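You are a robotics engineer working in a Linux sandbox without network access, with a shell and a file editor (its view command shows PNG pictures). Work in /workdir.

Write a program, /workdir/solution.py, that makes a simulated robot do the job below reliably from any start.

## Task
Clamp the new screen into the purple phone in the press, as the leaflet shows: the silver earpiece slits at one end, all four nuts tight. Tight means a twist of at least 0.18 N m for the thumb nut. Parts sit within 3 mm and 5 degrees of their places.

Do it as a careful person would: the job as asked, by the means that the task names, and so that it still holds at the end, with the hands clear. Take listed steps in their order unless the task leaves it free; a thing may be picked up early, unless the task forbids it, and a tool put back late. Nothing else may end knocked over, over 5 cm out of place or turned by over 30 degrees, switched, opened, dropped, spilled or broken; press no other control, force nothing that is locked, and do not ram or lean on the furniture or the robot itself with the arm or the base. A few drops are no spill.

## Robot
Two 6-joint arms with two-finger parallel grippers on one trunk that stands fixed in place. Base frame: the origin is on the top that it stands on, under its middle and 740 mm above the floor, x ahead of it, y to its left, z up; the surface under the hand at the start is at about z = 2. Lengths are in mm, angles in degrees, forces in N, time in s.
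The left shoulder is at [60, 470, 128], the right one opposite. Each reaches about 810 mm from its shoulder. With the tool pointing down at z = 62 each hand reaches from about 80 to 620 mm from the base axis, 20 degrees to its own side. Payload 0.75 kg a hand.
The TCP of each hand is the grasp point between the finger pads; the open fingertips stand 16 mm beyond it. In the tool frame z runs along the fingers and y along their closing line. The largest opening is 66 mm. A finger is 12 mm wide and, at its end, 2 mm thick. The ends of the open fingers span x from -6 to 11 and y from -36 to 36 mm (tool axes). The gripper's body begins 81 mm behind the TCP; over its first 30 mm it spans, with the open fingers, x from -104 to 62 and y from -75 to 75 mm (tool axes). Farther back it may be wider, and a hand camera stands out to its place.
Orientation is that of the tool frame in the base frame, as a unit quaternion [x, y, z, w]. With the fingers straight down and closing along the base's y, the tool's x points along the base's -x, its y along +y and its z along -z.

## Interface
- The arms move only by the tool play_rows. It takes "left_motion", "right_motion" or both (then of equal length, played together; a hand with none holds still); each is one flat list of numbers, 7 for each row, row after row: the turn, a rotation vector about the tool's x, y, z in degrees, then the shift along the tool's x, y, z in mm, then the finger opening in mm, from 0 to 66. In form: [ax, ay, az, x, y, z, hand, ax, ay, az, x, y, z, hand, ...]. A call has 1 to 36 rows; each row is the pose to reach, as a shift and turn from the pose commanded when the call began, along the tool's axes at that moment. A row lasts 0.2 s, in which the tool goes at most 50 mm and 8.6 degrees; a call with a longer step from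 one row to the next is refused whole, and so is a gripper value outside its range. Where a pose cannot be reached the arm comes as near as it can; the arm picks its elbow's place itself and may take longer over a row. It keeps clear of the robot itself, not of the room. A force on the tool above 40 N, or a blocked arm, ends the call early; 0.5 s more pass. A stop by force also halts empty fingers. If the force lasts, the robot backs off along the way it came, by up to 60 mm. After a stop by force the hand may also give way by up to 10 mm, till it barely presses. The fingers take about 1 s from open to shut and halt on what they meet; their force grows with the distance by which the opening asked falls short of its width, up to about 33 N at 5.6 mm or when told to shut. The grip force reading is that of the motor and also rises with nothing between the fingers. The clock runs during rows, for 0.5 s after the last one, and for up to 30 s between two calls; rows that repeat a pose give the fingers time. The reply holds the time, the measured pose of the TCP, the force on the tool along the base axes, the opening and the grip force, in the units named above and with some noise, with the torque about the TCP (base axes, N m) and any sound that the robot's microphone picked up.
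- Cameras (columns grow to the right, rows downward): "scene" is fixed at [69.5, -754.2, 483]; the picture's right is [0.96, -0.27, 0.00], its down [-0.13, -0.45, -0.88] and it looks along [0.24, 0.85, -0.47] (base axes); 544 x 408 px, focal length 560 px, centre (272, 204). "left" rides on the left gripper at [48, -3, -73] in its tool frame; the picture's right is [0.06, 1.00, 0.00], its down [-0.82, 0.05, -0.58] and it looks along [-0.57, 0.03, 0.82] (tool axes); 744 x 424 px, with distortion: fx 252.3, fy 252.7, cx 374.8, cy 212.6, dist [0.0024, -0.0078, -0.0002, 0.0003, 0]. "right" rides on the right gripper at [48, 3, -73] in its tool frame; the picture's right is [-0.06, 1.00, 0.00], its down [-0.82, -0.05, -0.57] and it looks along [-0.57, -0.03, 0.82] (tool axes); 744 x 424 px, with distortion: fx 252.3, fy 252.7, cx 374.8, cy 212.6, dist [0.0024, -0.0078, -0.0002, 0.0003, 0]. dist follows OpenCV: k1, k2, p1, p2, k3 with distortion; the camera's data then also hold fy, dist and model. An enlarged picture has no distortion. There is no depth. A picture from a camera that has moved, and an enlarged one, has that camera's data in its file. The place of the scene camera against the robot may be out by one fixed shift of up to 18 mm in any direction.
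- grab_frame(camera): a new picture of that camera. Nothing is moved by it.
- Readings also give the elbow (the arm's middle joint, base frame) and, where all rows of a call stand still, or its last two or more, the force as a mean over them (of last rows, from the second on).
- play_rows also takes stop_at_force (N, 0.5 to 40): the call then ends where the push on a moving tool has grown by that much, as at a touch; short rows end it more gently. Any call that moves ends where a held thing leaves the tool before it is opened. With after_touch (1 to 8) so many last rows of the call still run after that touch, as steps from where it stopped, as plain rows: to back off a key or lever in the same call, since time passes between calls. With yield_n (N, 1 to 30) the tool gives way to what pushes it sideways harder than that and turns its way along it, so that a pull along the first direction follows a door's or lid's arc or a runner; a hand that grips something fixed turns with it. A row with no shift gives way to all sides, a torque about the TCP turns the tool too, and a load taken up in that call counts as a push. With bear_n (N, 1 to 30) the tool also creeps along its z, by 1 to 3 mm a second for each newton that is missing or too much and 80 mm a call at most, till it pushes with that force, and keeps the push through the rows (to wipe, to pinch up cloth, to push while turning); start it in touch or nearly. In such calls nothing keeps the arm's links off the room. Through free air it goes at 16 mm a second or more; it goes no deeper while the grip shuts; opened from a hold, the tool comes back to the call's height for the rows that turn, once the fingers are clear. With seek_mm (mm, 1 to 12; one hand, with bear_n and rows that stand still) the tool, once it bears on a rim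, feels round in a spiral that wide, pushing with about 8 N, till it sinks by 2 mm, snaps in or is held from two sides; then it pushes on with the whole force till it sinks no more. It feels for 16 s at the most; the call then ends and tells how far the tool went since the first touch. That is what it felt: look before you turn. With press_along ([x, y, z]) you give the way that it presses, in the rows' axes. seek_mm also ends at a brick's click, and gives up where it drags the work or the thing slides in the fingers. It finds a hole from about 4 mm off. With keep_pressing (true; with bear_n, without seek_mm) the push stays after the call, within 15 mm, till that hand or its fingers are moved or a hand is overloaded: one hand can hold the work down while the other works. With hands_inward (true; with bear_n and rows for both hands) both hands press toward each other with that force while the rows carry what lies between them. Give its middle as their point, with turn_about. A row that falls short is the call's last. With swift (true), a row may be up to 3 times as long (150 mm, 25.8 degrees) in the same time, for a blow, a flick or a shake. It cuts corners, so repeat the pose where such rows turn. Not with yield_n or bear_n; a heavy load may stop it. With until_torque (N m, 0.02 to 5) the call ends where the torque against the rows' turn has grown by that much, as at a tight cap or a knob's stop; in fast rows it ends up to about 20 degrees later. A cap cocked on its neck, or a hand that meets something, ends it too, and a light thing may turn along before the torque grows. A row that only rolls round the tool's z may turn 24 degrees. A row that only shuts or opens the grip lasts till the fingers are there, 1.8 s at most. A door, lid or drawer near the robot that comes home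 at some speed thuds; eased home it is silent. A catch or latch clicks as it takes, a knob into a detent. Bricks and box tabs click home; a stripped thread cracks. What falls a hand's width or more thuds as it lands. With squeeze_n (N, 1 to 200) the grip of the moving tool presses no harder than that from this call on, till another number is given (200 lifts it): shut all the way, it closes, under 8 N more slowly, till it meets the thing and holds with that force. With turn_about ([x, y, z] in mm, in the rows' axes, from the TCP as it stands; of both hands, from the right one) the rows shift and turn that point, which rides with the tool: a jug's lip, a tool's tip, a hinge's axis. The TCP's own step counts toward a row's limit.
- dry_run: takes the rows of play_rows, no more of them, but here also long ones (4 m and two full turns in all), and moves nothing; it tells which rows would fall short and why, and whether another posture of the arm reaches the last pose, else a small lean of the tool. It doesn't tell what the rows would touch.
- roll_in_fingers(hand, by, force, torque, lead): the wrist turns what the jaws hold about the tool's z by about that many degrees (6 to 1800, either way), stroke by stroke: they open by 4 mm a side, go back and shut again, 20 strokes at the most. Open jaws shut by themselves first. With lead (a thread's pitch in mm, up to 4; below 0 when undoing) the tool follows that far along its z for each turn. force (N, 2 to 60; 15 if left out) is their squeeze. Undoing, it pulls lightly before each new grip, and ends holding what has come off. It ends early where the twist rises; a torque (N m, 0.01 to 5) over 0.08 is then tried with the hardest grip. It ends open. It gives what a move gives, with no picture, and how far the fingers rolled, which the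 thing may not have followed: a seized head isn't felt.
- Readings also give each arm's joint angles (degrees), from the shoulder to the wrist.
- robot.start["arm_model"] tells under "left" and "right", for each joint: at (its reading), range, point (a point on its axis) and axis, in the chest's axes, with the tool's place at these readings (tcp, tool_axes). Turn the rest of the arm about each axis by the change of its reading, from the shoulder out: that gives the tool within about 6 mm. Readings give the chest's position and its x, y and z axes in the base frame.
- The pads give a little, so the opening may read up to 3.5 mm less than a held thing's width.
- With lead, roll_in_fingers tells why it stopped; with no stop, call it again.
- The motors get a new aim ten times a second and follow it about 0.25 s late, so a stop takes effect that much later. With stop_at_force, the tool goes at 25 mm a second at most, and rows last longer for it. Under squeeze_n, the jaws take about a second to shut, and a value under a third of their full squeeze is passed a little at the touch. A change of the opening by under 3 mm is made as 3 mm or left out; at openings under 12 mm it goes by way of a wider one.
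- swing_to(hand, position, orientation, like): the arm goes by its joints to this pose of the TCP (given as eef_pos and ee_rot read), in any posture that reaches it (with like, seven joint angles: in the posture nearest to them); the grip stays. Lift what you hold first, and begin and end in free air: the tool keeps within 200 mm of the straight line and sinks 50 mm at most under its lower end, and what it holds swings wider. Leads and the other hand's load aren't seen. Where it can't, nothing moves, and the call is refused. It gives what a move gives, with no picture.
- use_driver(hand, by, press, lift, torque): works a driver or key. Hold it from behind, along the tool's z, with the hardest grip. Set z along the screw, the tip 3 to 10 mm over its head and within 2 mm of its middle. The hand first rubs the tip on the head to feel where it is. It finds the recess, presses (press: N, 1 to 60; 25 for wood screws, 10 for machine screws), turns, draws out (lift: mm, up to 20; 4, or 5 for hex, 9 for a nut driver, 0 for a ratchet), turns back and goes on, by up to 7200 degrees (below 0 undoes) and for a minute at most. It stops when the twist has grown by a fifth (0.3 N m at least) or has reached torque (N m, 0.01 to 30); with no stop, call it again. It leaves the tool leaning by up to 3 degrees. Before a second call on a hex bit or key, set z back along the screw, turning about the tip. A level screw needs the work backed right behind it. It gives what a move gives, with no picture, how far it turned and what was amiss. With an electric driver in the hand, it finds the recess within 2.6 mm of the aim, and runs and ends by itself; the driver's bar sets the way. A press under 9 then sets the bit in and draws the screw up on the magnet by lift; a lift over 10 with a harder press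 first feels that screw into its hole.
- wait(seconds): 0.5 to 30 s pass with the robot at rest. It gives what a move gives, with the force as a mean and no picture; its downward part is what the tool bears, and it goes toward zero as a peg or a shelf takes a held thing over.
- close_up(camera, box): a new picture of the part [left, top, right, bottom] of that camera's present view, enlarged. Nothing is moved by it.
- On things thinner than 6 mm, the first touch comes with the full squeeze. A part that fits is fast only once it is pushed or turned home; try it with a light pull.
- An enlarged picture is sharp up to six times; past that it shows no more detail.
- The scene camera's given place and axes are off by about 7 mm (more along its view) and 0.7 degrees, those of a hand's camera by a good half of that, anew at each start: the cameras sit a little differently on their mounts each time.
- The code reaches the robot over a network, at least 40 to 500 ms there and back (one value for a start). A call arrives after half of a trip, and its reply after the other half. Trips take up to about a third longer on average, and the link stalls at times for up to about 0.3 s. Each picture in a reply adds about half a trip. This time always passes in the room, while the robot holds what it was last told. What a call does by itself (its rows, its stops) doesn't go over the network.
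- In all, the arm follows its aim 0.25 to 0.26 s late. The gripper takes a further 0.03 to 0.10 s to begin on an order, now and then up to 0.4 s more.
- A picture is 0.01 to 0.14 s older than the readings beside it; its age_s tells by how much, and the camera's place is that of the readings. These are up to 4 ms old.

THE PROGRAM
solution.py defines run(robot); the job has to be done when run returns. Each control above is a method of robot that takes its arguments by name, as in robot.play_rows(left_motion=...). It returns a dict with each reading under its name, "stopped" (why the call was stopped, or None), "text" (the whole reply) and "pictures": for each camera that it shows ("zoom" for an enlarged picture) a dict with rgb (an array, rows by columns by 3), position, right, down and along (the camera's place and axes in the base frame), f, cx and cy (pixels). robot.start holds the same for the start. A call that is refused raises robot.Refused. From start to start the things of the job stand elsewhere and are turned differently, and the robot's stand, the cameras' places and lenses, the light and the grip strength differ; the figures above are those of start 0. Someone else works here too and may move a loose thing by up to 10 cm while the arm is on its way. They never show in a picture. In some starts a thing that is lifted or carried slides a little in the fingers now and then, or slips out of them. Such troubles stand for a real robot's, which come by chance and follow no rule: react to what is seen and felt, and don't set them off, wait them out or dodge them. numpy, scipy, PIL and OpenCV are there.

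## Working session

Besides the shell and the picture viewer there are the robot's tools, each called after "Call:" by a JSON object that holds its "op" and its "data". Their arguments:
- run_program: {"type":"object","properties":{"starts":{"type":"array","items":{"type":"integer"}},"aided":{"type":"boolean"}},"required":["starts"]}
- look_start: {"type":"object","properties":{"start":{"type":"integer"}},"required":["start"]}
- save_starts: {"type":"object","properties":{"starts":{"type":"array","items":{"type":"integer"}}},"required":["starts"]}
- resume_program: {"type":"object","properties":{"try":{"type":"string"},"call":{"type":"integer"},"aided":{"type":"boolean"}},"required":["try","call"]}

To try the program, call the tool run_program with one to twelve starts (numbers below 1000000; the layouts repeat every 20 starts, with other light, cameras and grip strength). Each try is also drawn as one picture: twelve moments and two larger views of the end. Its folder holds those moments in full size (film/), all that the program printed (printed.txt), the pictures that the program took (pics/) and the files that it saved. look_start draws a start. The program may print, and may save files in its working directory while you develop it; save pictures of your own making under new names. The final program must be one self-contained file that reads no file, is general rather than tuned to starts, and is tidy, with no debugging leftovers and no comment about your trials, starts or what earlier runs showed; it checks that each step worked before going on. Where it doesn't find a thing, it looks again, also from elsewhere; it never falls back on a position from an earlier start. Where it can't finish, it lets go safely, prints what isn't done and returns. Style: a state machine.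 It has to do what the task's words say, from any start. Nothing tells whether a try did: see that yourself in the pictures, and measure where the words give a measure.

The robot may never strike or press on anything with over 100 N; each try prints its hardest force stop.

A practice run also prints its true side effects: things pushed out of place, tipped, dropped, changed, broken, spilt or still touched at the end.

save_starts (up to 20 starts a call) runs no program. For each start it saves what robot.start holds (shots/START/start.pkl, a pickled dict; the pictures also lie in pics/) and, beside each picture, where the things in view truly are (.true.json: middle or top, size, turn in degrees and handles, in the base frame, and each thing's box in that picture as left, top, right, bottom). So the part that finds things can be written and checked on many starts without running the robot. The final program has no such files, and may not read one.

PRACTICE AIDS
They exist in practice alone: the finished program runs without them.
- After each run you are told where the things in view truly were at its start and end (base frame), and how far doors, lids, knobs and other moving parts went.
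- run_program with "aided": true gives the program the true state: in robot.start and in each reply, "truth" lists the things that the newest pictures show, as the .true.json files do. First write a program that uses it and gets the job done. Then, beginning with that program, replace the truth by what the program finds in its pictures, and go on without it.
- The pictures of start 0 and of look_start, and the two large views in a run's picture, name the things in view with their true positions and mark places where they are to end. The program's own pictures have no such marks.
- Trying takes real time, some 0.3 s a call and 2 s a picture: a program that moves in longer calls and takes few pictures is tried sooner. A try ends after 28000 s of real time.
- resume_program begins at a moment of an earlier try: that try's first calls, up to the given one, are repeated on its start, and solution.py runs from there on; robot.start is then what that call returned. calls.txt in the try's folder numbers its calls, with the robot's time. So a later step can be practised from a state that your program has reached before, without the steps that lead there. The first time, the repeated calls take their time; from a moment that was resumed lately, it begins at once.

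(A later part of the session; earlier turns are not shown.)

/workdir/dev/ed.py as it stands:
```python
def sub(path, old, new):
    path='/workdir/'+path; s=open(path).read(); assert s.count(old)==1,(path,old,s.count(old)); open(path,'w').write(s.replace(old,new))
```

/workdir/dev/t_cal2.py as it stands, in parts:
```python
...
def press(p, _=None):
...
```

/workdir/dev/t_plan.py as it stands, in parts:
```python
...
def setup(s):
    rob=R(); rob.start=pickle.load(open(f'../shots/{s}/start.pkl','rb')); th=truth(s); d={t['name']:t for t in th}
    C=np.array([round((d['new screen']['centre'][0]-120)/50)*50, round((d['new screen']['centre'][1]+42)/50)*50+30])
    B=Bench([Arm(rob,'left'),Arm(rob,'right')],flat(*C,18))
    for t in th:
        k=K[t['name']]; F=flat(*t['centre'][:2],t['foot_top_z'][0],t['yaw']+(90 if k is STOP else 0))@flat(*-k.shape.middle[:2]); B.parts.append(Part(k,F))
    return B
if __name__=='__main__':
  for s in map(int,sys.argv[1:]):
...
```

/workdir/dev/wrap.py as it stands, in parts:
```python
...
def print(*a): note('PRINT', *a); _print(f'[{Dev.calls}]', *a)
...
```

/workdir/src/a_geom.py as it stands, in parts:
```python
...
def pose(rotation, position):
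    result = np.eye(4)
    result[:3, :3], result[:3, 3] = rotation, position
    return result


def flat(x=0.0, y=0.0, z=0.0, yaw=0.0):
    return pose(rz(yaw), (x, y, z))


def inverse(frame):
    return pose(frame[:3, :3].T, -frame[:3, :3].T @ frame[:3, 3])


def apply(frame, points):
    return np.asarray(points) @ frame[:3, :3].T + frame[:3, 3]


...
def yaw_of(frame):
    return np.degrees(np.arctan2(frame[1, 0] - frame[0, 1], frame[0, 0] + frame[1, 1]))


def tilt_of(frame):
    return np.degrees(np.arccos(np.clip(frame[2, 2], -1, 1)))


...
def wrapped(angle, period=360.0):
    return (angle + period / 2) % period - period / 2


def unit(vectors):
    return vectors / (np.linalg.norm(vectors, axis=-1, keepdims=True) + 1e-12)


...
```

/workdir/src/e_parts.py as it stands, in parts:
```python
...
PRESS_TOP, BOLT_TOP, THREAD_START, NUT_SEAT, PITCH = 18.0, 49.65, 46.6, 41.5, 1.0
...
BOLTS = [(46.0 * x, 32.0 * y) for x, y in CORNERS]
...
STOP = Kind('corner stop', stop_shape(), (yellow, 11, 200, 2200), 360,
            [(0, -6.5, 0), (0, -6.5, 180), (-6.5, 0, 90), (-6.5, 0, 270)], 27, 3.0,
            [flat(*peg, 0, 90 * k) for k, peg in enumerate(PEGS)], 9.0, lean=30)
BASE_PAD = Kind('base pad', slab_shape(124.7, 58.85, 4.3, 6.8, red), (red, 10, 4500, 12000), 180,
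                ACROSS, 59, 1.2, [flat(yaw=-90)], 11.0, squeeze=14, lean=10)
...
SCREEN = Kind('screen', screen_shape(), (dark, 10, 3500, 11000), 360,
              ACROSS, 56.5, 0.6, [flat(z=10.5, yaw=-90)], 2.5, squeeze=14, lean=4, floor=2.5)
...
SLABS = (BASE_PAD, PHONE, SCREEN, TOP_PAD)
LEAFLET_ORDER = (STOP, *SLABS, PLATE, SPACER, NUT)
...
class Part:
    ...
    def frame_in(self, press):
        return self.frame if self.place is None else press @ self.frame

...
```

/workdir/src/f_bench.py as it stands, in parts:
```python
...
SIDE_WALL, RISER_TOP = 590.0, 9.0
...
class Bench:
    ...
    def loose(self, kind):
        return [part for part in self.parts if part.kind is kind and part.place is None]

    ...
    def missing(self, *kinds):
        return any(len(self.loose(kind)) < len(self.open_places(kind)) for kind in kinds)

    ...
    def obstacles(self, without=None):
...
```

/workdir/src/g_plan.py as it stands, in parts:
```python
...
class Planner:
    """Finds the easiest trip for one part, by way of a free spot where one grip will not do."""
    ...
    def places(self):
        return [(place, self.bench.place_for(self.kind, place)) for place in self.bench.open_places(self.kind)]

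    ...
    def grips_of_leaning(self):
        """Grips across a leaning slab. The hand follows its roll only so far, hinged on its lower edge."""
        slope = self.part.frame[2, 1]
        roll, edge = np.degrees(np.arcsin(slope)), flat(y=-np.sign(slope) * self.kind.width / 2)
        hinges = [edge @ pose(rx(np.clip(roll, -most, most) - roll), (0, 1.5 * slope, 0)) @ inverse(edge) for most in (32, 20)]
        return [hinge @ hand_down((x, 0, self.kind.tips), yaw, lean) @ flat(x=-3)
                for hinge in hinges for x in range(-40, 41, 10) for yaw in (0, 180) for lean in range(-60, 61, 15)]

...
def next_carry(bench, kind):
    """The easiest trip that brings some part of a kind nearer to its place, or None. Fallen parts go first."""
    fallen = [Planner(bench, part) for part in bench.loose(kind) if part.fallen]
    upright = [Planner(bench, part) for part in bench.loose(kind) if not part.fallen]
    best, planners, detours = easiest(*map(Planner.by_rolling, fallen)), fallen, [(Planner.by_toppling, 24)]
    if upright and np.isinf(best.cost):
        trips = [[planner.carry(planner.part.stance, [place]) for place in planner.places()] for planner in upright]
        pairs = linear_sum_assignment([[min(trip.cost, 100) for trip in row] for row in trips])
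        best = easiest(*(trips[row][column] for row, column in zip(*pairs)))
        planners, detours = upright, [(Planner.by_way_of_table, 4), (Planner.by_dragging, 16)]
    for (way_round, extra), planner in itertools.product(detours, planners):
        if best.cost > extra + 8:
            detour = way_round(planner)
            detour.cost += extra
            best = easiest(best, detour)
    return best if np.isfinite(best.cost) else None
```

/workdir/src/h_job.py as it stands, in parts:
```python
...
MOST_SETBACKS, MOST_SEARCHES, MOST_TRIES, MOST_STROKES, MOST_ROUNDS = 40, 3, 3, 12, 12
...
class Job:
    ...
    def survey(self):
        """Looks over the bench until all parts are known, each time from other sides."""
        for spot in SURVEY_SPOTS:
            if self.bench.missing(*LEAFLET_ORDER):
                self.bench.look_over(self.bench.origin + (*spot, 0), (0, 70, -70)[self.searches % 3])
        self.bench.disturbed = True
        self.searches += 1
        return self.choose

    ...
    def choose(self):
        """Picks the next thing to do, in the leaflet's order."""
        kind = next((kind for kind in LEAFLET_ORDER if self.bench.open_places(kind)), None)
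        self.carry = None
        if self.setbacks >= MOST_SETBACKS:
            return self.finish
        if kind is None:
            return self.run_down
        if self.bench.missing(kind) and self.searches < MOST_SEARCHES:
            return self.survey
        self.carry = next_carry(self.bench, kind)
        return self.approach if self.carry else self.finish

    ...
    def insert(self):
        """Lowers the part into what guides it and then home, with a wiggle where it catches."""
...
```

View /workdir/tmp/a.png

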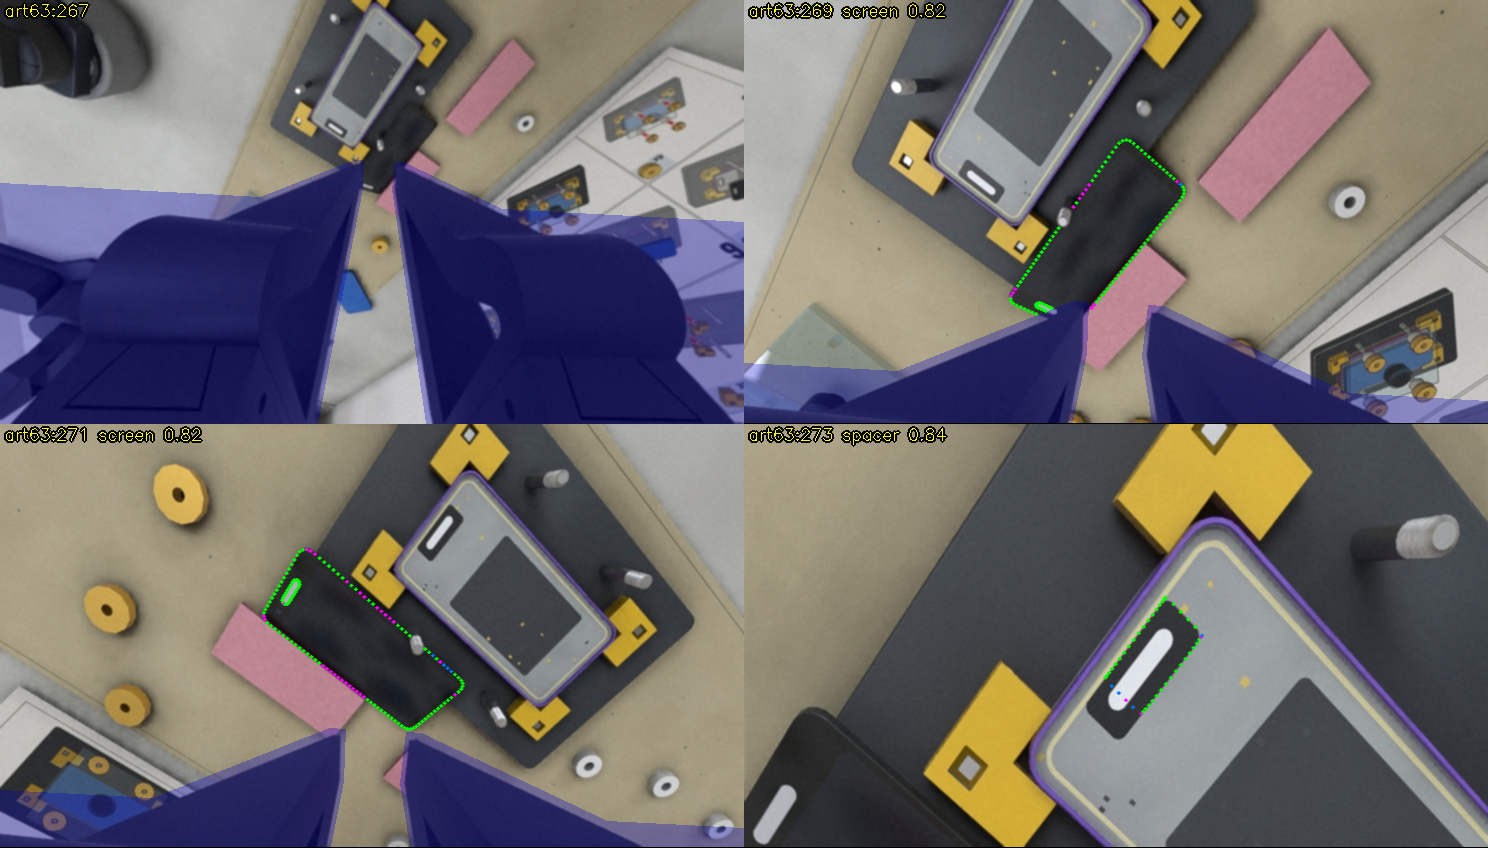

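```bash
cd /workdir/dev; for r in ../runs/042_start*; do echo -n "$(grep -c 'STATE survey' $r/notes.txt) "; done; echo; cat > t_drop.py <<'E'
from t_plan import *
from scipy.optimize import linprog
def support(B,part):
    pts=[B.obstacles(without=part)]
    g=np.array([(x,y,0) for x in np.linspace(-64,64,33) for y in np.linspace(-99,99,50)]); pts.append(apply(B.press,g))
    for x,y in BOLTS: pts.append(apply(B.press,[(x,y,BOLT_TOP)]))
    for p in B.parts:
        if p is not part and p.kind in SLABS:
            pts.append(apply(p.frame_in(B.press),[(x,y,p.kind.height) for x in range(-58,59,4) for y in range(-27,28,4)]))
    P=np.concatenate(pts); return P[P[:,2]<75]
def rest(B,part,xy,yaw,P):
    k=part.kind; L,W=k.shape.points[:,0].max(),k.shape.points[:,1].max()
    F=flat(*xy,0,yaw); loc=apply(inverse(F),P); sx=sy=1
    for it in range(4):
        inside=(np.abs(loc[:,0])<L*sx)&(np.abs(loc[:,1])<W*sy)
        Q=np.r_[loc[inside],[(a*L*sx,b*W*sy,2) for a in(-1,1) for b in(-1,1)]]
        r=linprog([0,0,1],A_ub=-np.c_[Q[:,:2],np.ones(len(Q))],b_ub=-Q[:,2],bounds=[(None,None)]*3).x
        sx=0.5*sx+0.5/np.hypot(1,r[0]); sy=0.5*sy+0.5/np.hypot(1,r[1])
    z=unit(np.array([-r[0],-r[1],1])); x=unit(np.array([1,0,r[0]])); return F@pose(np.c_[x,np.cross(z,x),z],(0,0,r[2]))
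def cases(s,n,seed=0):
    rng=np.random.default_rng(100*seed+s); B=setup(s)
    for p in B.parts:
        if p.kind in (BASE_PAD,SCREEN):
            B.risers.append(apply(flat(*p.frame[:2,3],RISER_TOP,yaw_of(p.frame)),[(x,y,0) for x in range(-60,61,6) for y in range(-24,25,6)]))
    for i,p in enumerate(B.loose(STOP)): p.place,p.frame=i,STOP.places[i]
    for k in SLABS:
        p=B.loose(k)[0]; src=p.frame; P=support(B,p)
        for i in range(n):
            t=rng.uniform(0.05,1); xy=src[:2,3]*(1-t)+t*B.press[:2,3]+rng.normal(0,7,2)
            yaw=yaw_of(src)+t*wrapped(-90-yaw_of(src),k.period)+rng.normal(0,6)
            p.frame=rest(B,p,xy,yaw,P); yield B,p
        p.place,p.frame=0,k.places[0]
if __name__=='__main__':
    for s in map(int,sys.argv[2:]):
        for B,p in cases(s,int(sys.argv[1])):
            t=time.time(); c=next_carry(B,p.kind); rel=inverse(B.press)@p.frame
            how='NONE' if c is None else 'drag' if c.shift is not None else 'direct' if c.place is not None else 'table'
            print(s,p.kind.name.replace(' ','_'),how,'tilt',round(tilt_of(p.frame)),'roll',round(np.degrees(np.arcsin(p.frame[2,1]))),'at',rel[:3,3].round(),'yaw',round(yaw_of(rel)),'cost',c and round(c.cost),'t',round(time.time()-t),flush=True)
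E
(timeout 560 python3 t_drop.py 5 0 2 4 6 8 10 12 14 16 18 > /tmp/d1.txt & timeout 560 python3 t_drop.py 5 1 3 5 7 9 11 13 15 17 19 > /tmp/d2.txt; wait); cat /tmp/d1.txt /tmp/d2.txt | awk '{print $2,$3}' | sort | uniq -c; grep -h NONE /tmp/d1.txt /tmp/d2.txt | head -50
```

```text
1 1 1 1 1 1 1 1 2 1 1 2 
      3 base_pad NONE
     31 base_pad direct
     28 base_pad drag
     38 base_pad table
     64 phone direct
      2 phone drag
     34 phone table
      3 screen NONE
     22 screen direct
     12 screen drag
     63 screen table
     68 top_pad direct
     32 top_pad table
8 base_pad NONE tilt 34 roll -34 at [67. 37. -2.] yaw -93 cost None t 1
10 base_pad NONE tilt 63 roll -63 at [65. 35. 17.] yaw -94 cost None t 1
5 screen NONE tilt 35 roll -35 at [ 68. -53.  -3.] yaw -87 cost None t 1
7 screen NONE tilt 16 roll -16 at [ 74. -43.  -3.] yaw -86 cost None t 1
17 screen NONE tilt 36 roll -36 at [ 68. -45.  -3.] yaw -89 cost None t 1
19 base_pad NONE tilt 32 roll -32 at [68. 51. -3.] yaw -94 cost None t 1
```

```bash
cd /workdir/dev; cat > /tmp/e.py <<'E'
import sys; sys.path.insert(0,'/workdir/dev')
from ed import sub
sub('src/g_plan.py',"for x in range(-40, 41, 10) for yaw","for x in range(-50, 51, 5) for yaw")
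sub('src/g_plan.py',"""        planners, detours = upright, [(Planner.by_way_of_table, 4), (Planner.by_dragging, 16)]
""","""        planners, detours = upright, [(Planner.by_way_of_table, 4), (Planner.by_dragging, 16)]
        detours += [(Planner.by_rolling, 24)] * (kind in SLABS)
""")
sub('src/h_job.py',"""        self.bench.disturbed = True
        self.searches += 1
""","""        self.searches += 1
""")
sub('src/h_job.py',"""        if self.bench.missing(kind) and self.searches < MOST_SEARCHES:
            return self.survey
        self.carry = next_carry(self.bench, kind)
""","""        wanted = (kind,) if self.bench.disturbed else LEAFLET_ORDER
        if self.bench.missing(*wanted) and self.searches < MOST_SEARCHES:
            return self.survey
        self.carry, self.bench.disturbed = next_carry(self.bench, kind), True
""")
E
python3 /tmp/e.py; sed -i 's/^    for k in SLABS:$/    for k in SLABS:\n        n=n0 if k in (BASE_PAD,SCREEN) else 0/; s/def cases(s,n,seed=0)/def cases(s,n0,seed=1)/' t_drop.py
(timeout 570 python3 t_drop.py 14 0 2 4 6 8 10 12 14 16 18 > /tmp/d1.txt & timeout 570 python3 t_drop.py 14 1 3 5 7 9 11 13 15 17 19 > /tmp/d2.txt; wait); cat /tmp/d1.txt /tmp/d2.txt | awk '{print $2,$3}' | sort | uniq -c; grep -h NONE /tmp/d1.txt /tmp/d2.txt | head -50; grep -h drag /tmp/d1.txt | head -20
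```

```text
      3 base_pad NONE
     90 base_pad direct
     71 base_pad drag
    116 base_pad table
      1 screen NONE
     77 screen direct
     38 screen drag
    164 screen table
2 base_pad NONE tilt 28 roll -28 at [72. 59. -4.] yaw -94 cost None t 2
12 base_pad NONE tilt 27 roll -27 at [69. 33.  3.] yaw -80 cost None t 2
16 screen NONE tilt 39 roll -39 at [ 66. -29.  -2.] yaw -91 cost None t 2
15 base_pad NONE tilt 66 roll -66 at [61. 33. 20.] yaw -93 cost None t 2
0 base_pad drag tilt 7 roll -7 at [82. 57. -2.] yaw -85 cost 25 t 2
0 screen drag tilt 12 roll -12 at [ 80. -47.  -3.] yaw -91 cost 25 t 2
0 screen drag tilt 0 roll 0 at [106. -48.  -9.] yaw -92 cost 22 t 4
2 screen drag tilt 12 roll 12 at [ 95. -64.  -9.] yaw -93 cost 24 t 4
2 screen drag tilt 12 roll -12 at [ 79. -52.  -3.] yaw -86 cost 23 t 1
4 base_pad drag tilt 32 roll -32 at [70. 62. -4.] yaw -89 cost 24 t 2
4 base_pad drag tilt 15 roll -15 at [72. 54. -2.] yaw -85 cost 26 t 1
4 base_pad drag tilt 11 roll -11 at [80. 59. -3.] yaw -88 cost 22 t 1
4 screen drag tilt 13 roll -13 at [ 78. -45.  -3.] yaw -89 cost 26 t 2
4 screen drag tilt 0 roll 0 at [ 97. -50.  -9.] yaw -92 cost 21 t 3
6 screen drag tilt 0 roll 0 at [  7. -14.  12.] yaw -80 cost 23 t 2
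6 screen drag tilt 0 roll 0 at [108. -65.  -9.] yaw -106 cost 22 t 3
8 screen drag tilt 43 roll -43 at [ 65. -50.  -1.] yaw -90 cost 25 t 2
8 screen drag tilt 13 roll 13 at [ 96. -44.  -9.] yaw -93 cost 25 t 4
10 base_pad drag tilt 9 roll -9 at [89. 57. -4.] yaw -81 cost 25 t 2
10 base_pad drag tilt 12 roll 12 at [ 97.  59. -10.] yaw -89 cost 26 t 2
10 base_pad drag tilt 66 roll -66 at [62. 42. 19.] yaw -89 cost 27 t 2
10 base_pad drag tilt 6 roll 1 at [ 7. 21.  7.] yaw -82 cost 31 t 2
10 base_pad drag tilt 52 roll -52 at [71. 49. 15.] yaw -84 cost 29 t 2
10 base_pad drag tilt 44 roll -44 at [77. 35. 19.] yaw -85 cost 24 t 1
```

```bash
cd /workdir; cat exp/drops.py exp/until.py; grep -l "STATE drag" runs/*/notes.txt | while read f; do echo $f $(grep "STATE approach.*shift \[" $f | cut -d' ' -f5,6 | tr '\n' ','); done; sed -n '/def rub/,/^    def [a-z]*(self/p' src/d_arm.py
```

```text
DROP = dict(zip(LEAFLET_ORDER, (0.12, 0.6, 0.7, 0.7, 0.3, 0.4, 0.1, 0.3)))
class Inj: rng = None; left = None; had = {}
_play = Arm.play
def _inj_play(arm, aims, **options):
    job = Dev.job
    if Inj.rng is None: Inj.rng = np.random.default_rng(int(abs(Dev.robot.start['left_force'][1]) * 1000 + abs(Dev.robot.start['right_eef_pos'][0]) * 10 + Dev.robot.start['pictures']['left']['rgb'].sum()))
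    if not job.holding: Inj.left = None
    elif arm.opening == 0 and len(aims) > 2:
        kind = job.carry.part.kind
        if Inj.left is None:
            p = DROP[kind] * (0.35 if Inj.had.get(id(job.carry.part), 0) or Inj.had.get(kind) and len(kind.places) == 1 else 1)
            Inj.left = int(Inj.rng.integers(5, 34)) if Inj.rng.random() < p else 1e9
        if Inj.left < len(aims):
            n = Inj.left; Inj.left = 1e9; Inj.had[kind] = 1
            steps = [arm.aim] + list(aims[:n + 2])
            if arm.aim is not None and all(np.abs(gap_between(tool_at(a), tool_at(b))[:3]).max() < 5.5 and np.linalg.norm(gap_between(tool_at(a), tool_at(b))[3:]) < 46 for a, b in zip(steps, steps[1:])) and len(steps) < 36:
                shifts = [inverse(tool_at(arm.aim)) @ tool_at(a) for a in steps[1:]]
                rows = np.concatenate([np.r_[vector_of(s[:3, :3]), s[:3, 3], 0 if i < n else min(66, kind.width + 10)] for i, s in enumerate(shifts)])
                try: arm.read(arm.robot.play_rows(**{arm.name + '_motion': rows.tolist()}))
                except arm.robot.Refused: return _play(arm, aims, **options)
            else:
                if n: _play(arm, aims[:n])
                arm.set_fingers(kind.width + 10)
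            arm.aim = None
            raise Setback(f'INJECTED drop of {kind.name} at {(inverse(job.bench.press) @ arm.hand)[:3, 3].round()}')
        Inj.left -= len(aims)
    return _play(arm, aims, **options)
Arm.play = _inj_play
STOP_AT = lambda job, name: name == 'run_down' or Dev.calls > 900
class Until: kind = None; first = None
def STOP_AT(job, name):
    if Until.kind is None: Until.kind, Until.first = job.carry.part.kind, Dev.calls
    return name == 'choose' and not job.bench.open_places(Until.kind) or Dev.calls > Until.first + 220
runs/030_start34/notes.txt base pad,
runs/031_start32/notes.txt
runs/035_start53/notes.txt screen right,
runs/035_start58/notes.txt thumb nut,
runs/041_start53/notes.txt thumb nut,
    def rub(self, hand, shift):
        """Sinks from a hover until something near the pose holds the hand up, and slides on it by a shift."""
        for depth in np.arange(2, 10, 1.5):
            if self.sink(raised(hand, -depth)) > 2.5:
                break
        aim, goal = raised(hand, -depth), self.hand[:2, 3] + shift
        for _ in range(6):
            if np.linalg.norm(goal - self.hand[:2, 3]) > 0.8:
                aim = flat(*(goal - self.hand[:2, 3])) @ aim
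                self.sink(aim)

    def wiggle(self, radial, tangential):
```

```bash
cd /workdir; python3 build.py resume 042_start63 265 seek exp exp/until.py
```

```text
/workdir/runs/042_start63 (265, 'seek')
1980 lines
```

Call:
{"op": "resume_program", "data": {"try": "042_start63", "call": 265}}

```text
start 63: the program ran to its end; ended at 751 s after 161 calls; force stops 0; side effects: none; picture: runs/043_start63/film.png
truly, at the start (base frame, mm): corner stop middle [328.0, 293.0, 8.0], turned 89.0 degrees; corner stop middle [190.0, 284.0, 8.0], turned -52.0 degrees; corner stop middle [229.0, 447.0, 7.0], turned 94.0 degrees; corner stop middle [206.0, 363.0, 8.0], turned 140.0 degrees; base pad middle [370.0, 202.0, 12.0], turned -90.0 degrees; glued phone body middle [428.0, 436.0, 6.0], turned 100.0 degrees; new screen middle [374.0, 51.0, 10.0], turned -89.0 degrees; top pad middle [430.0, -185.0, 6.0], turned 143.0 degrees; pressure plate middle [241.0, -147.0, 20.0], turned -13.0 degrees; nylon spacer middle [254.0, 392.0, 7.0], turned 173.0 degrees; nylon spacer middle [431.0, 205.0, 7.0], turned 163.0 degrees; nylon spacer middle [260.0, 322.0, 7.0], turned -76.0 degrees; nylon spacer middle [286.0, 263.0, 7.0], turned 3.0 degrees; thumb nut middle [461.0, 86.0, 9.0], turned -92.0 degrees; thumb nut middle [324.0, -42.0, 9.0], turned -87.0 degrees; thumb nut middle [454.0, -17.0, 9.0], turned -84.0 degrees
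truly, at the end (base frame, mm): corner stop middle [281.0, 195.0, 24.0], turned 0.0 degrees; corner stop middle [219.0, 65.0, 24.0], turned -180.0 degrees; corner stop middle [281.0, 65.0, 24.0], turned -90.0 degrees; corner stop middle [219.0, 194.0, 24.0], turned 90.0 degrees; base pad middle [250.0, 130.0, 21.0], turned -90.0 degrees; glued phone body middle [250.0, 130.0, 27.0], turned -90.0 degrees; new screen middle [250.0, 129.0, 30.0], turned -90.0 degrees; top pad middle [430.0, -185.0, 6.0], turned 143.0 degrees; pressure plate middle [241.0, -147.0, 20.0], turned -13.0 degrees; nylon spacer middle [254.0, 392.0, 7.0], turned 173.0 degrees; nylon spacer middle [431.0, 205.0, 7.0], turned 163.0 degrees; nylon spacer middle [260.0, 322.0, 7.0], turned -76.0 degrees; thumb nut middle [461.0, 86.0, 9.0], turned -92.0 degrees; thumb nut middle [324.0, -42.0, 9.0], turned -87.0 degrees; thumb nut middle [454.0, -17.0, 9.0], turned -84.0 degrees; thumb nut middle [403.0, -49.0, 9.0], turned -105.0 degrees
[265] Looking for the screen again.
[283] Setback in grasp: the left arm was stopped: stopped in row 3 (left hand): the held thing left the tool; the commanded pose is now the measured one
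[287] Looking for the screen again.
[302] Setback in grasp: the fingers did not get down beside the screen
[323] Looking for the screen again.
[353] Setback in grasp: the fingers did not close on the screen
[364] Setback in grasp: the fingers did not get down beside the screen
[376] Setback in grasp: the fingers did not get down beside the screen
[397] Looking for the screen again.
calls 426 sim 750 real 552 cpu 87
```

```bash
cd /workdir/runs/043_start63; grep -v "locate .* q0\.[0-5]\|locate thumb\|locate spacer\|   move\|   hover" notes.txt | cut -c1-175 | head -120
```

```text
[265 0] STATE seek
[265 0] PRINT Looking for the screen again.
[271 424]   locate screen q0.72 n51 [323.3   77.7    1.07] gap [ -7.87   8.25 -88.48  -8.12 -12.    -1.93] tilt 10.3
[271 424]   locate screen q0.88 n96 [322.42  84.33  13.77] gap [-18.16  16.24 -88.69  -7.16  -7.7    0.77] tilt 22.0
[271 424]   locate screen q0.66 n90 [323.6   84.73   8.66] gap [-13.41  15.27 -88.47  -7.99  -6.61   5.66] tilt 18.3
[271 424]   locate screen q0.68 n93 [322.92  84.84  12.99] gap [-15.54  15.92 -89.04  -6.4   -4.78  -0.01] tilt 20.0
[273 424] STATE choose
[273 424] STATE approach screen left place None cost 29.3 lean 0 shift None at [-43.    -0.59]
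[275 441]   locate screen q0.79 n56 [321.74  84.89  12.36] gap [ 1.31  0.9  -2.03 -0.65  0.07 -2.97] tilt 24.1
[277 442]   locate screen q0.88 n59 [321.56  84.18  11.84] gap [ 0.72  0.39  0.2  -0.18 -0.71 -0.52] tilt 24.6
[278 444] STATE grasp
[279 445]   sink z 14.3 miss [-0.1  -0.29  0.32  2.78  0.39  1.65] F [3.3, -2.9, 7.9] w 65.2
[280 446]   sink z 12.8 miss [-0.16 -0.36  0.34  2.89  0.37  3.04] F [3.9, -1.9, 10.6] w 65.2
[281 446]   sink z 11.3 miss [-0.09 -0.29  0.35  2.98  0.39  4.45] F [3.0, -0.9, 13.0] w 64.8
[282 447]   fingers (0,) {'squeeze_n': 14} w 56.0 grip 9.5
[283 449] ODD play_rows {'stopped': 'stopped in row 3 (left hand): the held thing left the tool; the commanded pose is now the measured one', 'stopped in row 3 (left hand)': '
[283 449] PRINT Setback in grasp: the left arm was stopped: stopped in row 3 (left hand): the held thing left the tool; the commanded pose is now the measured one
[283 449] STATE recover
[284 450]   fingers (0,) {} w 16.4 grip 0.1
[285 451]   fingers (68.5,) {} w 66.0 grip 0.0
[287 454] STATE seek
[287 454] PRINT Looking for the screen again.
[293 467]   locate screen q0.76 n60 [323.13  78.36   2.3 ] gap [ -7.22   9.27 -88.19  -8.34 -12.41  -0.7 ] tilt 10.6
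[293 467]   locate screen q0.84 n98 [322.47  84.61  14.25] gap [-17.88  16.54 -88.76  -7.23  -8.4    1.25] tilt 22.0
[293 467]   locate screen q0.61 n75 [319.52  86.99  20.52] gap [-12.34  11.25 -88.91  -8.41  -8.25  -2.48] tilt 15.1
[293 467]   locate screen q0.75 n71 [321.59  85.03   4.83] gap [ -0.29   1.01 -89.21 -10.06  -7.37   1.83] tilt 0.9
[293 467]   locate screen q0.71 n97 [322.68  85.31  12.56] gap [-15.47  14.59 -88.72  -6.74  -5.3   -0.44] tilt 19.2
[293 467] STATE choose
[293 467] STATE approach screen left place None cost 29.9 lean 0 shift None at [-37.    -0.58]
[295 484]   locate screen q0.81 n114 [321.9   85.09  13.42] gap [ 0.31  2.76 -0.96 -0.52 -0.24 -2.29] tilt 25.7
[297 485]   locate screen q0.81 n113 [321.9   85.08  13.55] gap [ 0.05  0.05  0.08 -0.   -0.01  0.13] tilt 25.7
[299 488] STATE grasp
[300 489]   sink z 14.4 miss [-0.09 -0.29  0.04  1.62 -0.54  2.46] F [6.1, -3.7, 9.6] w 65.6
[301 490]   sink z 12.9 miss [-0.02 -0.22  0.04  1.6  -0.63  3.97] F [4.7, -2.9, 10.1] w 65.2
[302 491]   sink z 11.4 miss [-0.08 -0.29  0.07  1.72 -0.65  5.36] F [3.3, -2.7, 11.0] w 65.2
[302 491] PRINT Setback in grasp: the fingers did not get down beside the screen
[302 491] STATE recover
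[303 492]   fingers (68.5,) {} w 66.0 grip 0.0
[304 494] STATE choose
[304 494] STATE approach screen left place None cost 9.9 lean 0 shift None at [-43.    -0.65]
[307 505]   locate screen q0.82 n58 [321.26  85.09  11.24] gap [ 2.89 -1.54 -1.67 -0.64  0.01 -2.31] tilt 24.4
[309 506]   locate screen q0.80 n55 [322.12  84.85  11.87] gap [-0.91  0.36  0.68  0.86 -0.24  0.63] tilt 24.6
[310 508] STATE grasp
[311 509]   sink z 14.2 miss [-0.11 -0.3   0.32  2.05  1.19  2.14] F [2.4, -1.1, 6.5] w 65.6
[312 510]   sink z 12.7 miss [-0.11 -0.3   0.42  2.15  1.18  3.54] F [4.1, -1.1, 8.2] w 65.6
[313 511]   sink z 11.2 miss [-0.1  -0.31  0.45  2.25  1.17  4.94] F [3.6, -1.3, 12.2] w 65.2
[314 512]   fingers (0,) {'squeeze_n': 14} w 52.0 grip 3.6
[315 514] STATE bring
[316 522] STATE put_down
[318 524]   sink z 1.9 miss [ 0.15 -0.11  0.19 -0.24 -0.82 -1.29] F [1.0, -2.1, 3.2] w 0.0
[318 524] STATE release
[319 525]   fingers (64.5,) {} w 44.4 grip 1.9
[319 525] STATE inspect
[323 530] STATE seek
[323 530] PRINT Looking for the screen again.
[335 568] STATE choose
[335 568] STATE survey
[343 600]   locate screen q0.69 n49 [323.75  78.     1.99] gap [ -7.3    8.11 -88.34  -8.54 -15.14  -1.01] tilt 9.9
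[343 600]   locate screen q0.84 n92 [322.94  84.64  13.99] gap [-18.    15.91 -89.03  -7.51 -10.86   0.99] tilt 21.6
[343 600]   locate screen q0.61 n68 [320.16  85.34  18.93] gap [ -8.92  11.06 -88.03  -8.45 -12.52  -4.07] tilt 12.8
[343 600]   locate screen q0.69 n78 [323.8   84.79   5.83] gap [-12.16  14.36 -88.43  -8.67  -9.99   2.83] tilt 17.0
[343 600]   locate screen q0.67 n91 [321.24  84.93  11.02] gap [-10.25   9.63 -89.1   -8.95  -8.15  -1.98] tilt 12.7
[343 600] STATE choose
[343 600] STATE approach screen left place None cost 31.9 lean 3 shift None at [-43.    -0.58]
[345 614]   locate screen q0.82 n58 [321.88  85.61  12.74] gap [ 1.14  1.54 -0.98 -0.83  0.56 -2.39] tilt 24.6
[347 615]   locate screen q0.91 n63 [322.32  84.94  12.29] gap [ 0.84  0.26  0.08  0.44 -0.66 -0.45] tilt 24.9
[349 619] STATE grasp
[350 620]   sink z 12.9 miss [ 0.19  0.09 -0.02  1.54  0.42  2.13] F [3.4, -1.5, 7.2] w 65.2
[351 620]   sink z 11.4 miss [0.13 0.15 0.05 1.51 0.3  3.43] F [5.4, -1.7, 10.8] w 64.8
[352 621]   sink z 9.9 miss [-0.04  0.06  0.26  1.52  0.34  4.91] F [3.9, -2.0, 11.2] w 64.8
[353 622]   fingers (0,) {'squeeze_n': 14} w 48.4 grip 4.6
[353 622] PRINT Setback in grasp: the fingers did not close on the screen
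[353 622] STATE recover
[354 623]   fingers (68.5,) {} w 65.6 grip 0.0
[355 625] STATE choose
[355 625] STATE approach screen left place None cost 32.9 lean 16 shift None at [-37.1   -0.65]
[358 638]   locate screen q0.77 n108 [321.95  84.63  13.74] gap [-0.9   0.34  0.83 -0.37 -0.32  1.44] tilt 25.2
[360 639]   locate screen q0.82 n115 [322.48  84.66  13.51] gap [-0.15 -0.07 -0.08  0.53  0.04 -0.22] tilt 25.2
[361 641] STATE grasp
[362 642]   sink z 13.2 miss [-0.24  0.22  0.46  2.03  0.23  3.3 ] F [3.7, -0.9, 10.3] w 64.8
[363 642]   sink z 11.7 miss [-0.36  0.13  0.45  2.05  0.19  4.7 ] F [3.2, -0.5, 11.2] w 64.8
[364 643]   sink z 10.2 miss [-0.53  0.03  0.54  2.06  0.23  6.21] F [2.9, 0.5, 12.9] w 64.8
[364 643] PRINT Setback in grasp: the fingers did not get down beside the screen
[364 643] STATE recover
[365 644]   fingers (68.5,) {} w 65.2 grip 0.1
[366 646] STATE choose
[366 646] STATE approach screen left place None cost 10.8 lean 15 shift None at [-47.9   -0.64]
[369 658]   locate screen q0.69 n42 [321.25  84.23  10.67] gap [ 3.45  0.96 -1.96 -1.23 -0.44 -2.84] tilt 26.4
[371 660]   locate screen q0.87 n55 [321.56  83.44  11.61] gap [-0.76 -0.17  0.06  0.31 -0.79  0.94] tilt 26.1
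[373 663] STATE grasp
[374 664]   sink z 15.7 miss [-0.4  -0.19  0.31  3.71  0.2   3.62] F [8.4, -5.5, 10.2] w 65.2
[375 665]   sink z 14.2 miss [-0.54 -0.33  0.31  3.74  0.17  5.09] F [3.5, -1.8, 11.2] w 65.2
[376 666]   sink z 12.7 miss [-0.55 -0.33  0.41  3.73  0.16  6.48] F [2.7, -2.0, 12.6] w 64.8
[376 666] PRINT Setback in grasp: the fingers did not get down beside the screen
[376 666] STATE recover
[377 666]   fingers (68.5,) {} w 65.6 grip 0.0
[378 668] STATE choose
[378 668] STATE approach screen left place None cost 9.2 lean 16 shift None at [-37.1   -0.65]
[381 680]   locate screen q0.67 n94 [322.43  80.21  13.21] gap [-0.58 -0.56  0.4   0.87 -3.23  1.6 ] tilt 25.5
[383 682]   locate screen q0.74 n103 [322.46  80.62  13.42] gap [-0.52  0.3   0.29  0.03  0.42  0.21] tilt 25.7
[387 688] STATE grasp
[388 690]   sink z 13.7 miss [-0.17 -0.25  0.54  3.53  1.22  2.03] F [4.6, -1.7, 9.2] w 65.2
[389 690]   sink z 12.2 miss [-0.28 -0.27  0.63  3.52  1.18  3.44] F [4.4, -1.0, 11.1] w 64.8
[390 691]   sink z 10.7 miss [-0.31 -0.29  0.54  3.52  1.28  4.94] F [2.7, 0.6, 12.0] w 64.8
[391 692]   fingers (0,) {'squeeze_n': 14} w 55.2 grip 12.9
[392 694] STATE bring
[393 699] STATE put_down
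[395 702]   sink z 3.2 miss [-0.6  -0.12  0.07  1.22 -2.38  2.03] F [-0.1, 1.7, 11.5] w 55.2
[395 702] STATE release
[396 703]   fingers (64.5,) {} w 65.2 grip 0.0
[397 705] STATE seek
[397 705] PRINT Looking for the screen again.
[403 716]   locate screen q0.76 n85 [ 92.46 149.78   0.84] gap [ -1.52   1.   -90.53  -4.97 -10.98  -2.16] tilt 1.6
[403 716]   locate screen q0.76 n85 [ 92.35 150.06   2.22] gap [ -1.9    2.3  -90.5   -4.6  -13.55 -10.78] tilt 2.7
[403 716]   locate screen q0.65 n71 [ 91.77 150.63  10.48] gap [ -9.63   5.47 -90.88  -4.69 -15.84 -12.52] tilt 9.9
[403 716]   locate screen q1.00 n140 [ 92.8  150.08   0.01] gap [  0.45  -0.25 -90.31  -5.58 -12.02  -2.99] tilt 0.5
[403 716]   locate screen q1.00 n140 [ 92.75 150.1    0.21] gap [  0.26  -0.2  -90.33  -2.79 -11.54 -12.79] tilt 0.3
[403 716]   locate screen q0.76 n106 [ 87.96 153.13  18.2 ] gap [ -7.39   7.05 -90.23  -4.74  -8.05  -4.8 ] tilt 9.2
[403 716]   locate screen q0.70 n98 [ 85.47 154.71  27.63] gap [-10.46   9.95 -90.08  -4.39  -6.01  -5.37] tilt 13.0
[403 716]   locate screen q0.67 n94 [ 82.9  156.34  37.39] gap [-13.24  12.65 -89.85  -4.12  -3.92  -5.61] tilt 16.5
```

```bash
cd /workdir; sed -n '/^class Arm/,/^def calibrate/p' src/d_arm.py
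```

```text
class Arm:
    """One arm with its gripper and camera, moved by what is known of its errors and its joints' friction."""

    def __init__(self, robot, name):
        self.robot, self.name = robot, name
        self.side = side = 1 if name == 'left' else -1
        self.shoulder = np.array([60.0, 470.0 * side, 128.0])
        axes = [[0.0593 * side, -0.8174, -0.5729], [0.9982, 0.0491 * side, 0.0332 * side], [0, -0.5739, 0.8189]]
        self.lens = pose(Rotation.from_matrix(axes).as_matrix(), (48, -3 * side, -73 - TIP_BEYOND))
        picture = robot.start['pictures'][name]
        self.focal, self.centre = picture['f'], np.array([picture['cx'], picture['cy']])
        self.half_size = np.array(picture['rgb'].shape[1::-1]) / 2
        self.gain = np.full(3, 170.0 / np.percentile(picture['rgb'], 75))
        self.errors = np.zeros(len(ERROR_SPREAD))
        self.bias, self.trim = np.zeros(6), np.zeros(6)
        self.read(robot.start)
        self.opening, self.aim, self.slack = WIDEST, None, np.zeros(3)

    # The model

    def fixings(self, errors):
        base = pose(turn_of((*errors[16:18], 0)), self.shoulder)
        return base, pose(turn_of(errors[10:13]), errors[13:16] + TIP_BEYOND * UP)

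    def hand_at(self, q, errors=None):
        errors = self.errors if errors is None else errors
        base, tips = self.fixings(errors)
        return base @ tool_at(q + errors[:6] + np.r_[0, errors[6:10], 0] * weight_torques(q)) @ tips

    def joints_for(self, hand):
        base, tips = self.fixings(self.errors)
        q = joints_at(inverse(base) @ hand @ inverse(tips)) - self.errors[:6]
        return q - np.r_[0, self.errors[6:10], 0] * weight_torques(q)

    def reaches(self, hand):
        q = self.joints_for(hand)
        return ((q > JOINT_LOW) & (q < JOINT_HIGH)).all() and q[2] + self.errors[2] > 15

    @property
    def hand(self):
        return self.hand_at(self.q)

    def read(self, reply):
        angles = np.delete(reply[self.name + '_joint angles'], 2) * np.where(SIDEWAYS, -self.side, 1)
        self.q = joints_at(pose(tool_at(angles)[:3, :3], reply[self.name + '_eef_pos'] - self.shoulder))
        self.width, self.twist = reply[self.name + '_grip_width'], reply[self.name + '_wrist_torque'][2]
        return reply

    # Moves

    def resting_aim(self, q):
        """The command under which no joint is urged away from q."""
        return q + self.bias - JOINT_SAG * weight_torques(q)

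    def take_aim(self):
        """Commands the present pose anew, so that the pose which rows start from is known."""
        aim = self.resting_aim(self.q)
        tool = flat(*self.shoulder) @ tool_at(aim)
        turn = Rotation.from_matrix(tool[:3, :3]).as_quat()
        self.read(self.robot.swing_to(hand=self.name, position=tool[:3, 3].tolist(), orientation=turn.tolist()))
        self.aim = aim

    def play(self, aims, **options):
        """Commands the joint angles one after the other, a row each."""
        if self.aim is None:
            self.take_aim()
        steps = [self.aim]
        for aim in aims:
            leap = np.abs(gap_between(tool_at(aim), tool_at(steps[-1])))
            parts = int(max(np.linalg.norm(leap[:3]) / 8, np.linalg.norm(leap[3:]) / 46)) + 1
            steps += list(np.linspace(steps[-1], aim, parts + 1)[1:])
        for first in range(1, len(steps), 36):
            shifts = [inverse(tool_at(self.aim)) @ tool_at(aim) for aim in steps[first:first + 36]]
            rows = np.concatenate([np.r_[vector_of(shift[:3, :3]), shift[:3, 3], self.opening] for shift in shifts])
            reply = self.read(self.robot.play_rows(**{self.name + '_motion': rows.tolist()}, **options))
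            self.aim = steps[first + len(shifts) - 1]
            if reply['stopped']:
                self.aim = None
                raise Setback(f'the {self.name} arm was stopped: {reply["stopped"]}')
            if 'out of reach' in reply['text']:
                self.take_aim()

    def follow(self, path, free=True):
        """Leads the joints along a path against their friction; in free air it learns from the miss."""
        moving = np.abs(np.array(path) - self.q).max(0) * JOINT_LEVER > 0.2
        path = np.where(moving, path, self.q)
        ways = np.sign(np.diff(path, axis=0, prepend=[self.q]))
        aims = [self.resting_aim(q) + way * JOINT_FRICTION for q, way in zip(path, ways)]
        self.play(aims + aims[-1:] + [self.resting_aim(path[-1])])
        if free:
            self.bias = np.clip(self.bias + 0.15 * np.clip(path[-1] - self.q, -0.4, 0.4) * moving, -1, 1)

    def straight(self, start, end, pace):
        """The joint path of a straight move between two hand poses, pace mm a row."""
        gap = gap_between(end, start)
        rows = int(max(np.linalg.norm(gap[:3]) / 6, np.linalg.norm(gap[3:]) / pace)) + 1
        return [self.joints_for(nudged(start, gap * share)) for share in np.arange(1, rows + 1) / rows]

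    def move(self, hand, pace=15.0, free=True):
        if not self.reaches(hand):
            raise Setback(f'the {self.name} arm cannot reach a pose')
        self.follow(self.straight(self.hand, hand, pace), free)

    def hover(self, hand, within, tries=6):
        """Comes down to a pose, each joint always from the same side, until it is met within so many mm.

        The joints stay loaded, so that `sink` can go on from here without any lost motion.
        """
        if not self.reaches(hand):
            raise Setback(f'the {self.name} arm cannot reach a pose')
        q, top = self.joints_for(hand), self.joints_for(raised(hand, 6))
        ways = np.sign(q - top + 0.03 * SIDEWAYS)[[5, 1, 2, 3, 4, 5]]
        path = [top - 0.3 * ways * SIDEWAYS] * 2 + [top, (top + q) / 2, q]
        for attempt in range(tries):
            back = np.sign(path[0] - self.q)
            self.play([self.resting_aim(step) + self.trim + way * JOINT_FRICTION
                       for step, way in zip(path, [back, back, ways, ways, ways])])
            self.trim = np.clip(self.trim + max(0.8 / (attempt + 1), 0.35) * np.clip(q - self.q, -0.6, 0.6), -1, 1)
            miss = gap_between(hand, self.hand)
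            if np.linalg.norm(miss * (0.5, 0.5, 1, 1, 1, 0.25)) < within * (1 + 0.1 * attempt):
                break
        outward, spot = rz(q[0])[:, 0], tool_at(q)[:3, 3]
        amends = 0.6 * (miss[3:] @ outward * outward + miss[5] * UP)
        easing = np.radians(ways[0] * JOINT_FRICTION[0]) * np.cross(UP, spot)
        self.slack = tool_at(self.aim)[:3, 3] - spot + amends - easing

    def sink(self, hand, pace=3.0):
        """Goes on from a hover to a pose under it, by a pure shift. Returns how far the hand stays over it."""
        start, end = tool_at(self.aim), tool_at(self.joints_for(hand))[:3, 3] + self.slack
        rows = int(np.linalg.norm(end - start[:3, 3]) / pace) + 1
        self.play([joints_at(pose(start[:3, :3], spot)) for spot in np.linspace(start[:3, 3], end, rows + 1)[1:]])
        return self.hand[2, 3] - hand[2, 3]

    def lower(self, hand, within):
        """Sinks to a pose, and on by what is missing until it is less than `within` over it. Returns that height."""
        extra = -0.4
        while True:
            over = self.sink(raised(hand, -extra)) - extra
            if over < within or extra > 2.5:
                return over
            extra += np.clip(over, 0.8, 1.5)

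    def rub(self, hand, shift):
        """Sinks from a hover until something near the pose holds the hand up, and slides on it by a shift."""
        for depth in np.arange(2, 10, 1.5):
            if self.sink(raised(hand, -depth)) > 2.5:
                break
        aim, goal = raised(hand, -depth), self.hand[:2, 3] + shift
        for _ in range(6):
            if np.linalg.norm(goal - self.hand[:2, 3]) > 0.8:
                aim = flat(*(goal - self.hand[:2, 3])) @ aim
                self.sink(aim)

    def wiggle(self, radial, tangential):
        """Circles the command level round its place, so that a part which bears on an edge slides off it."""
        start = tool_at(self.aim)
        angles = np.radians(np.arange(180, 541, 45))
        circle = np.c_[radial * np.cos(angles), tangential * np.sin(angles), 0 * angles] @ rz(self.q[0]).T
        self.play([joints_at(flat(*step) @ start) for step in (*circle, np.zeros(3))])

    def roll(self, by, pace=22.0, dip=0.0, **options):
        """Dips the hand and turns the wrist alone, pace degrees a row. Returns why it was stopped, or None."""
        if self.aim is None:
            self.take_aim()
        turns = np.linspace(0, by, min(int(abs(by) / pace) + 2, 36))
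        rows = [value for turn in turns for value in (0, 0, turn, 0, 0, dip, self.opening)]
        reply = self.read(self.robot.play_rows(**{self.name + '_motion': rows}, **options))
        followed = not reply['stopped'] and 'out of reach' not in reply['text']
        self.aim = joints_at(tool_at(self.aim) @ flat(z=dip, yaw=by)) if followed else None
        return reply['stopped']

    def set_fingers(self, opening, **options):
        """Opens or shuts the fingers, with the arm at ease where it is."""
        self.opening = min(opening, WIDEST)
        if self.aim is None:
            self.read(self.robot.play_rows(**{self.name + '_motion': [0] * 6 + [self.opening]}, **options))
        else:
            self.play([self.resting_aim(self.q)], **options)

    # Pictures

    def shoot(self, points=None, gap=None):
        """A picture from the hand's camera, enlarged round some points if given; gap is that of the fingers."""
        if points is None:
            picture = self.robot.grab_frame(camera=self.name)['pictures'][self.name]
        else:
            local = apply(inverse(self.hand @ self.lens), points)
            pixels = self.focal * local[:, :2] / np.maximum(local[:, 2:], 20) + self.centre
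            low, high = (np.clip(end, 0, 2 * self.half_size) for end in (pixels.min(0), pixels.max(0)))
            half = np.clip(max((high - low) / 2 / self.half_size), 1 / 5, 0.99) * self.half_size
            middle = np.clip((low + high) / 2, half, 2 * self.half_size - half)
            box = np.r_[middle - half, middle + half].clip(0).tolist()
            picture = self.robot.close_up(camera=self.name, box=box)['pictures']['zoom']
        shot = Shot(picture, self.gain, self.hand @ self.lens)
        if gap != 0:
            self.mask_fingers(shot, self.width if gap is None else gap)
        return shot

    def mask_fingers(self, shot, gap):
        outline = np.array([(6, -0.8, 1), (-6, -0.8, 1), (-20.6, 3.2, -40), (13.3, 21.4, -40), (13.3, 50, -40), (6, 2.4, 1)])
        for side in (1, -1):
            corners = apply(self.hand, (outline + (TIP_ASIDE, gap / 2, 0)) * (1, side, 1))
            near, far, inner, knee, wide, outer = shot.pixels(corners)
            down, out = 12 * (inner - far), 12 * (wide - knee)
            shot.mask([near, far, far + down, knee + out + down, knee + out, knee, outer])

    def find_fingers(self):
        """Finds where the camera truly sits against the fingertips. Returns whether they were seen well."""
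        shape = finger_edges(self.width)
        shot = self.shoot(apply(self.hand, [(0, y, z) for y in (-45, 45) for z in (-20, 20)]), gap=0)
        shot.camera = pose(rx(180), (0, 0, 0)) @ self.lens
        guesses = [pose(rx(180), shot.camera[:3, 2] * depth) for depth in np.arange(-24, 25, 1.5)]
        fits = [Fit([shot], shape, guess, (0.4, 0.4, 0.4, 9, 9, 9), reaches=(10, 6, 4, 2))
                for _, guess in match(shot, shape, guesses, 14, 0.5)[:4]]
        best = max(fits, key=lambda fit: fit.count)
        if best.quality > 0.6:
            self.lens = flat(*-(rx(180) @ best.frame[:3, 3])) @ self.lens
        return best.quality > 0.6


def calibrate(arms, sightings, press):
```

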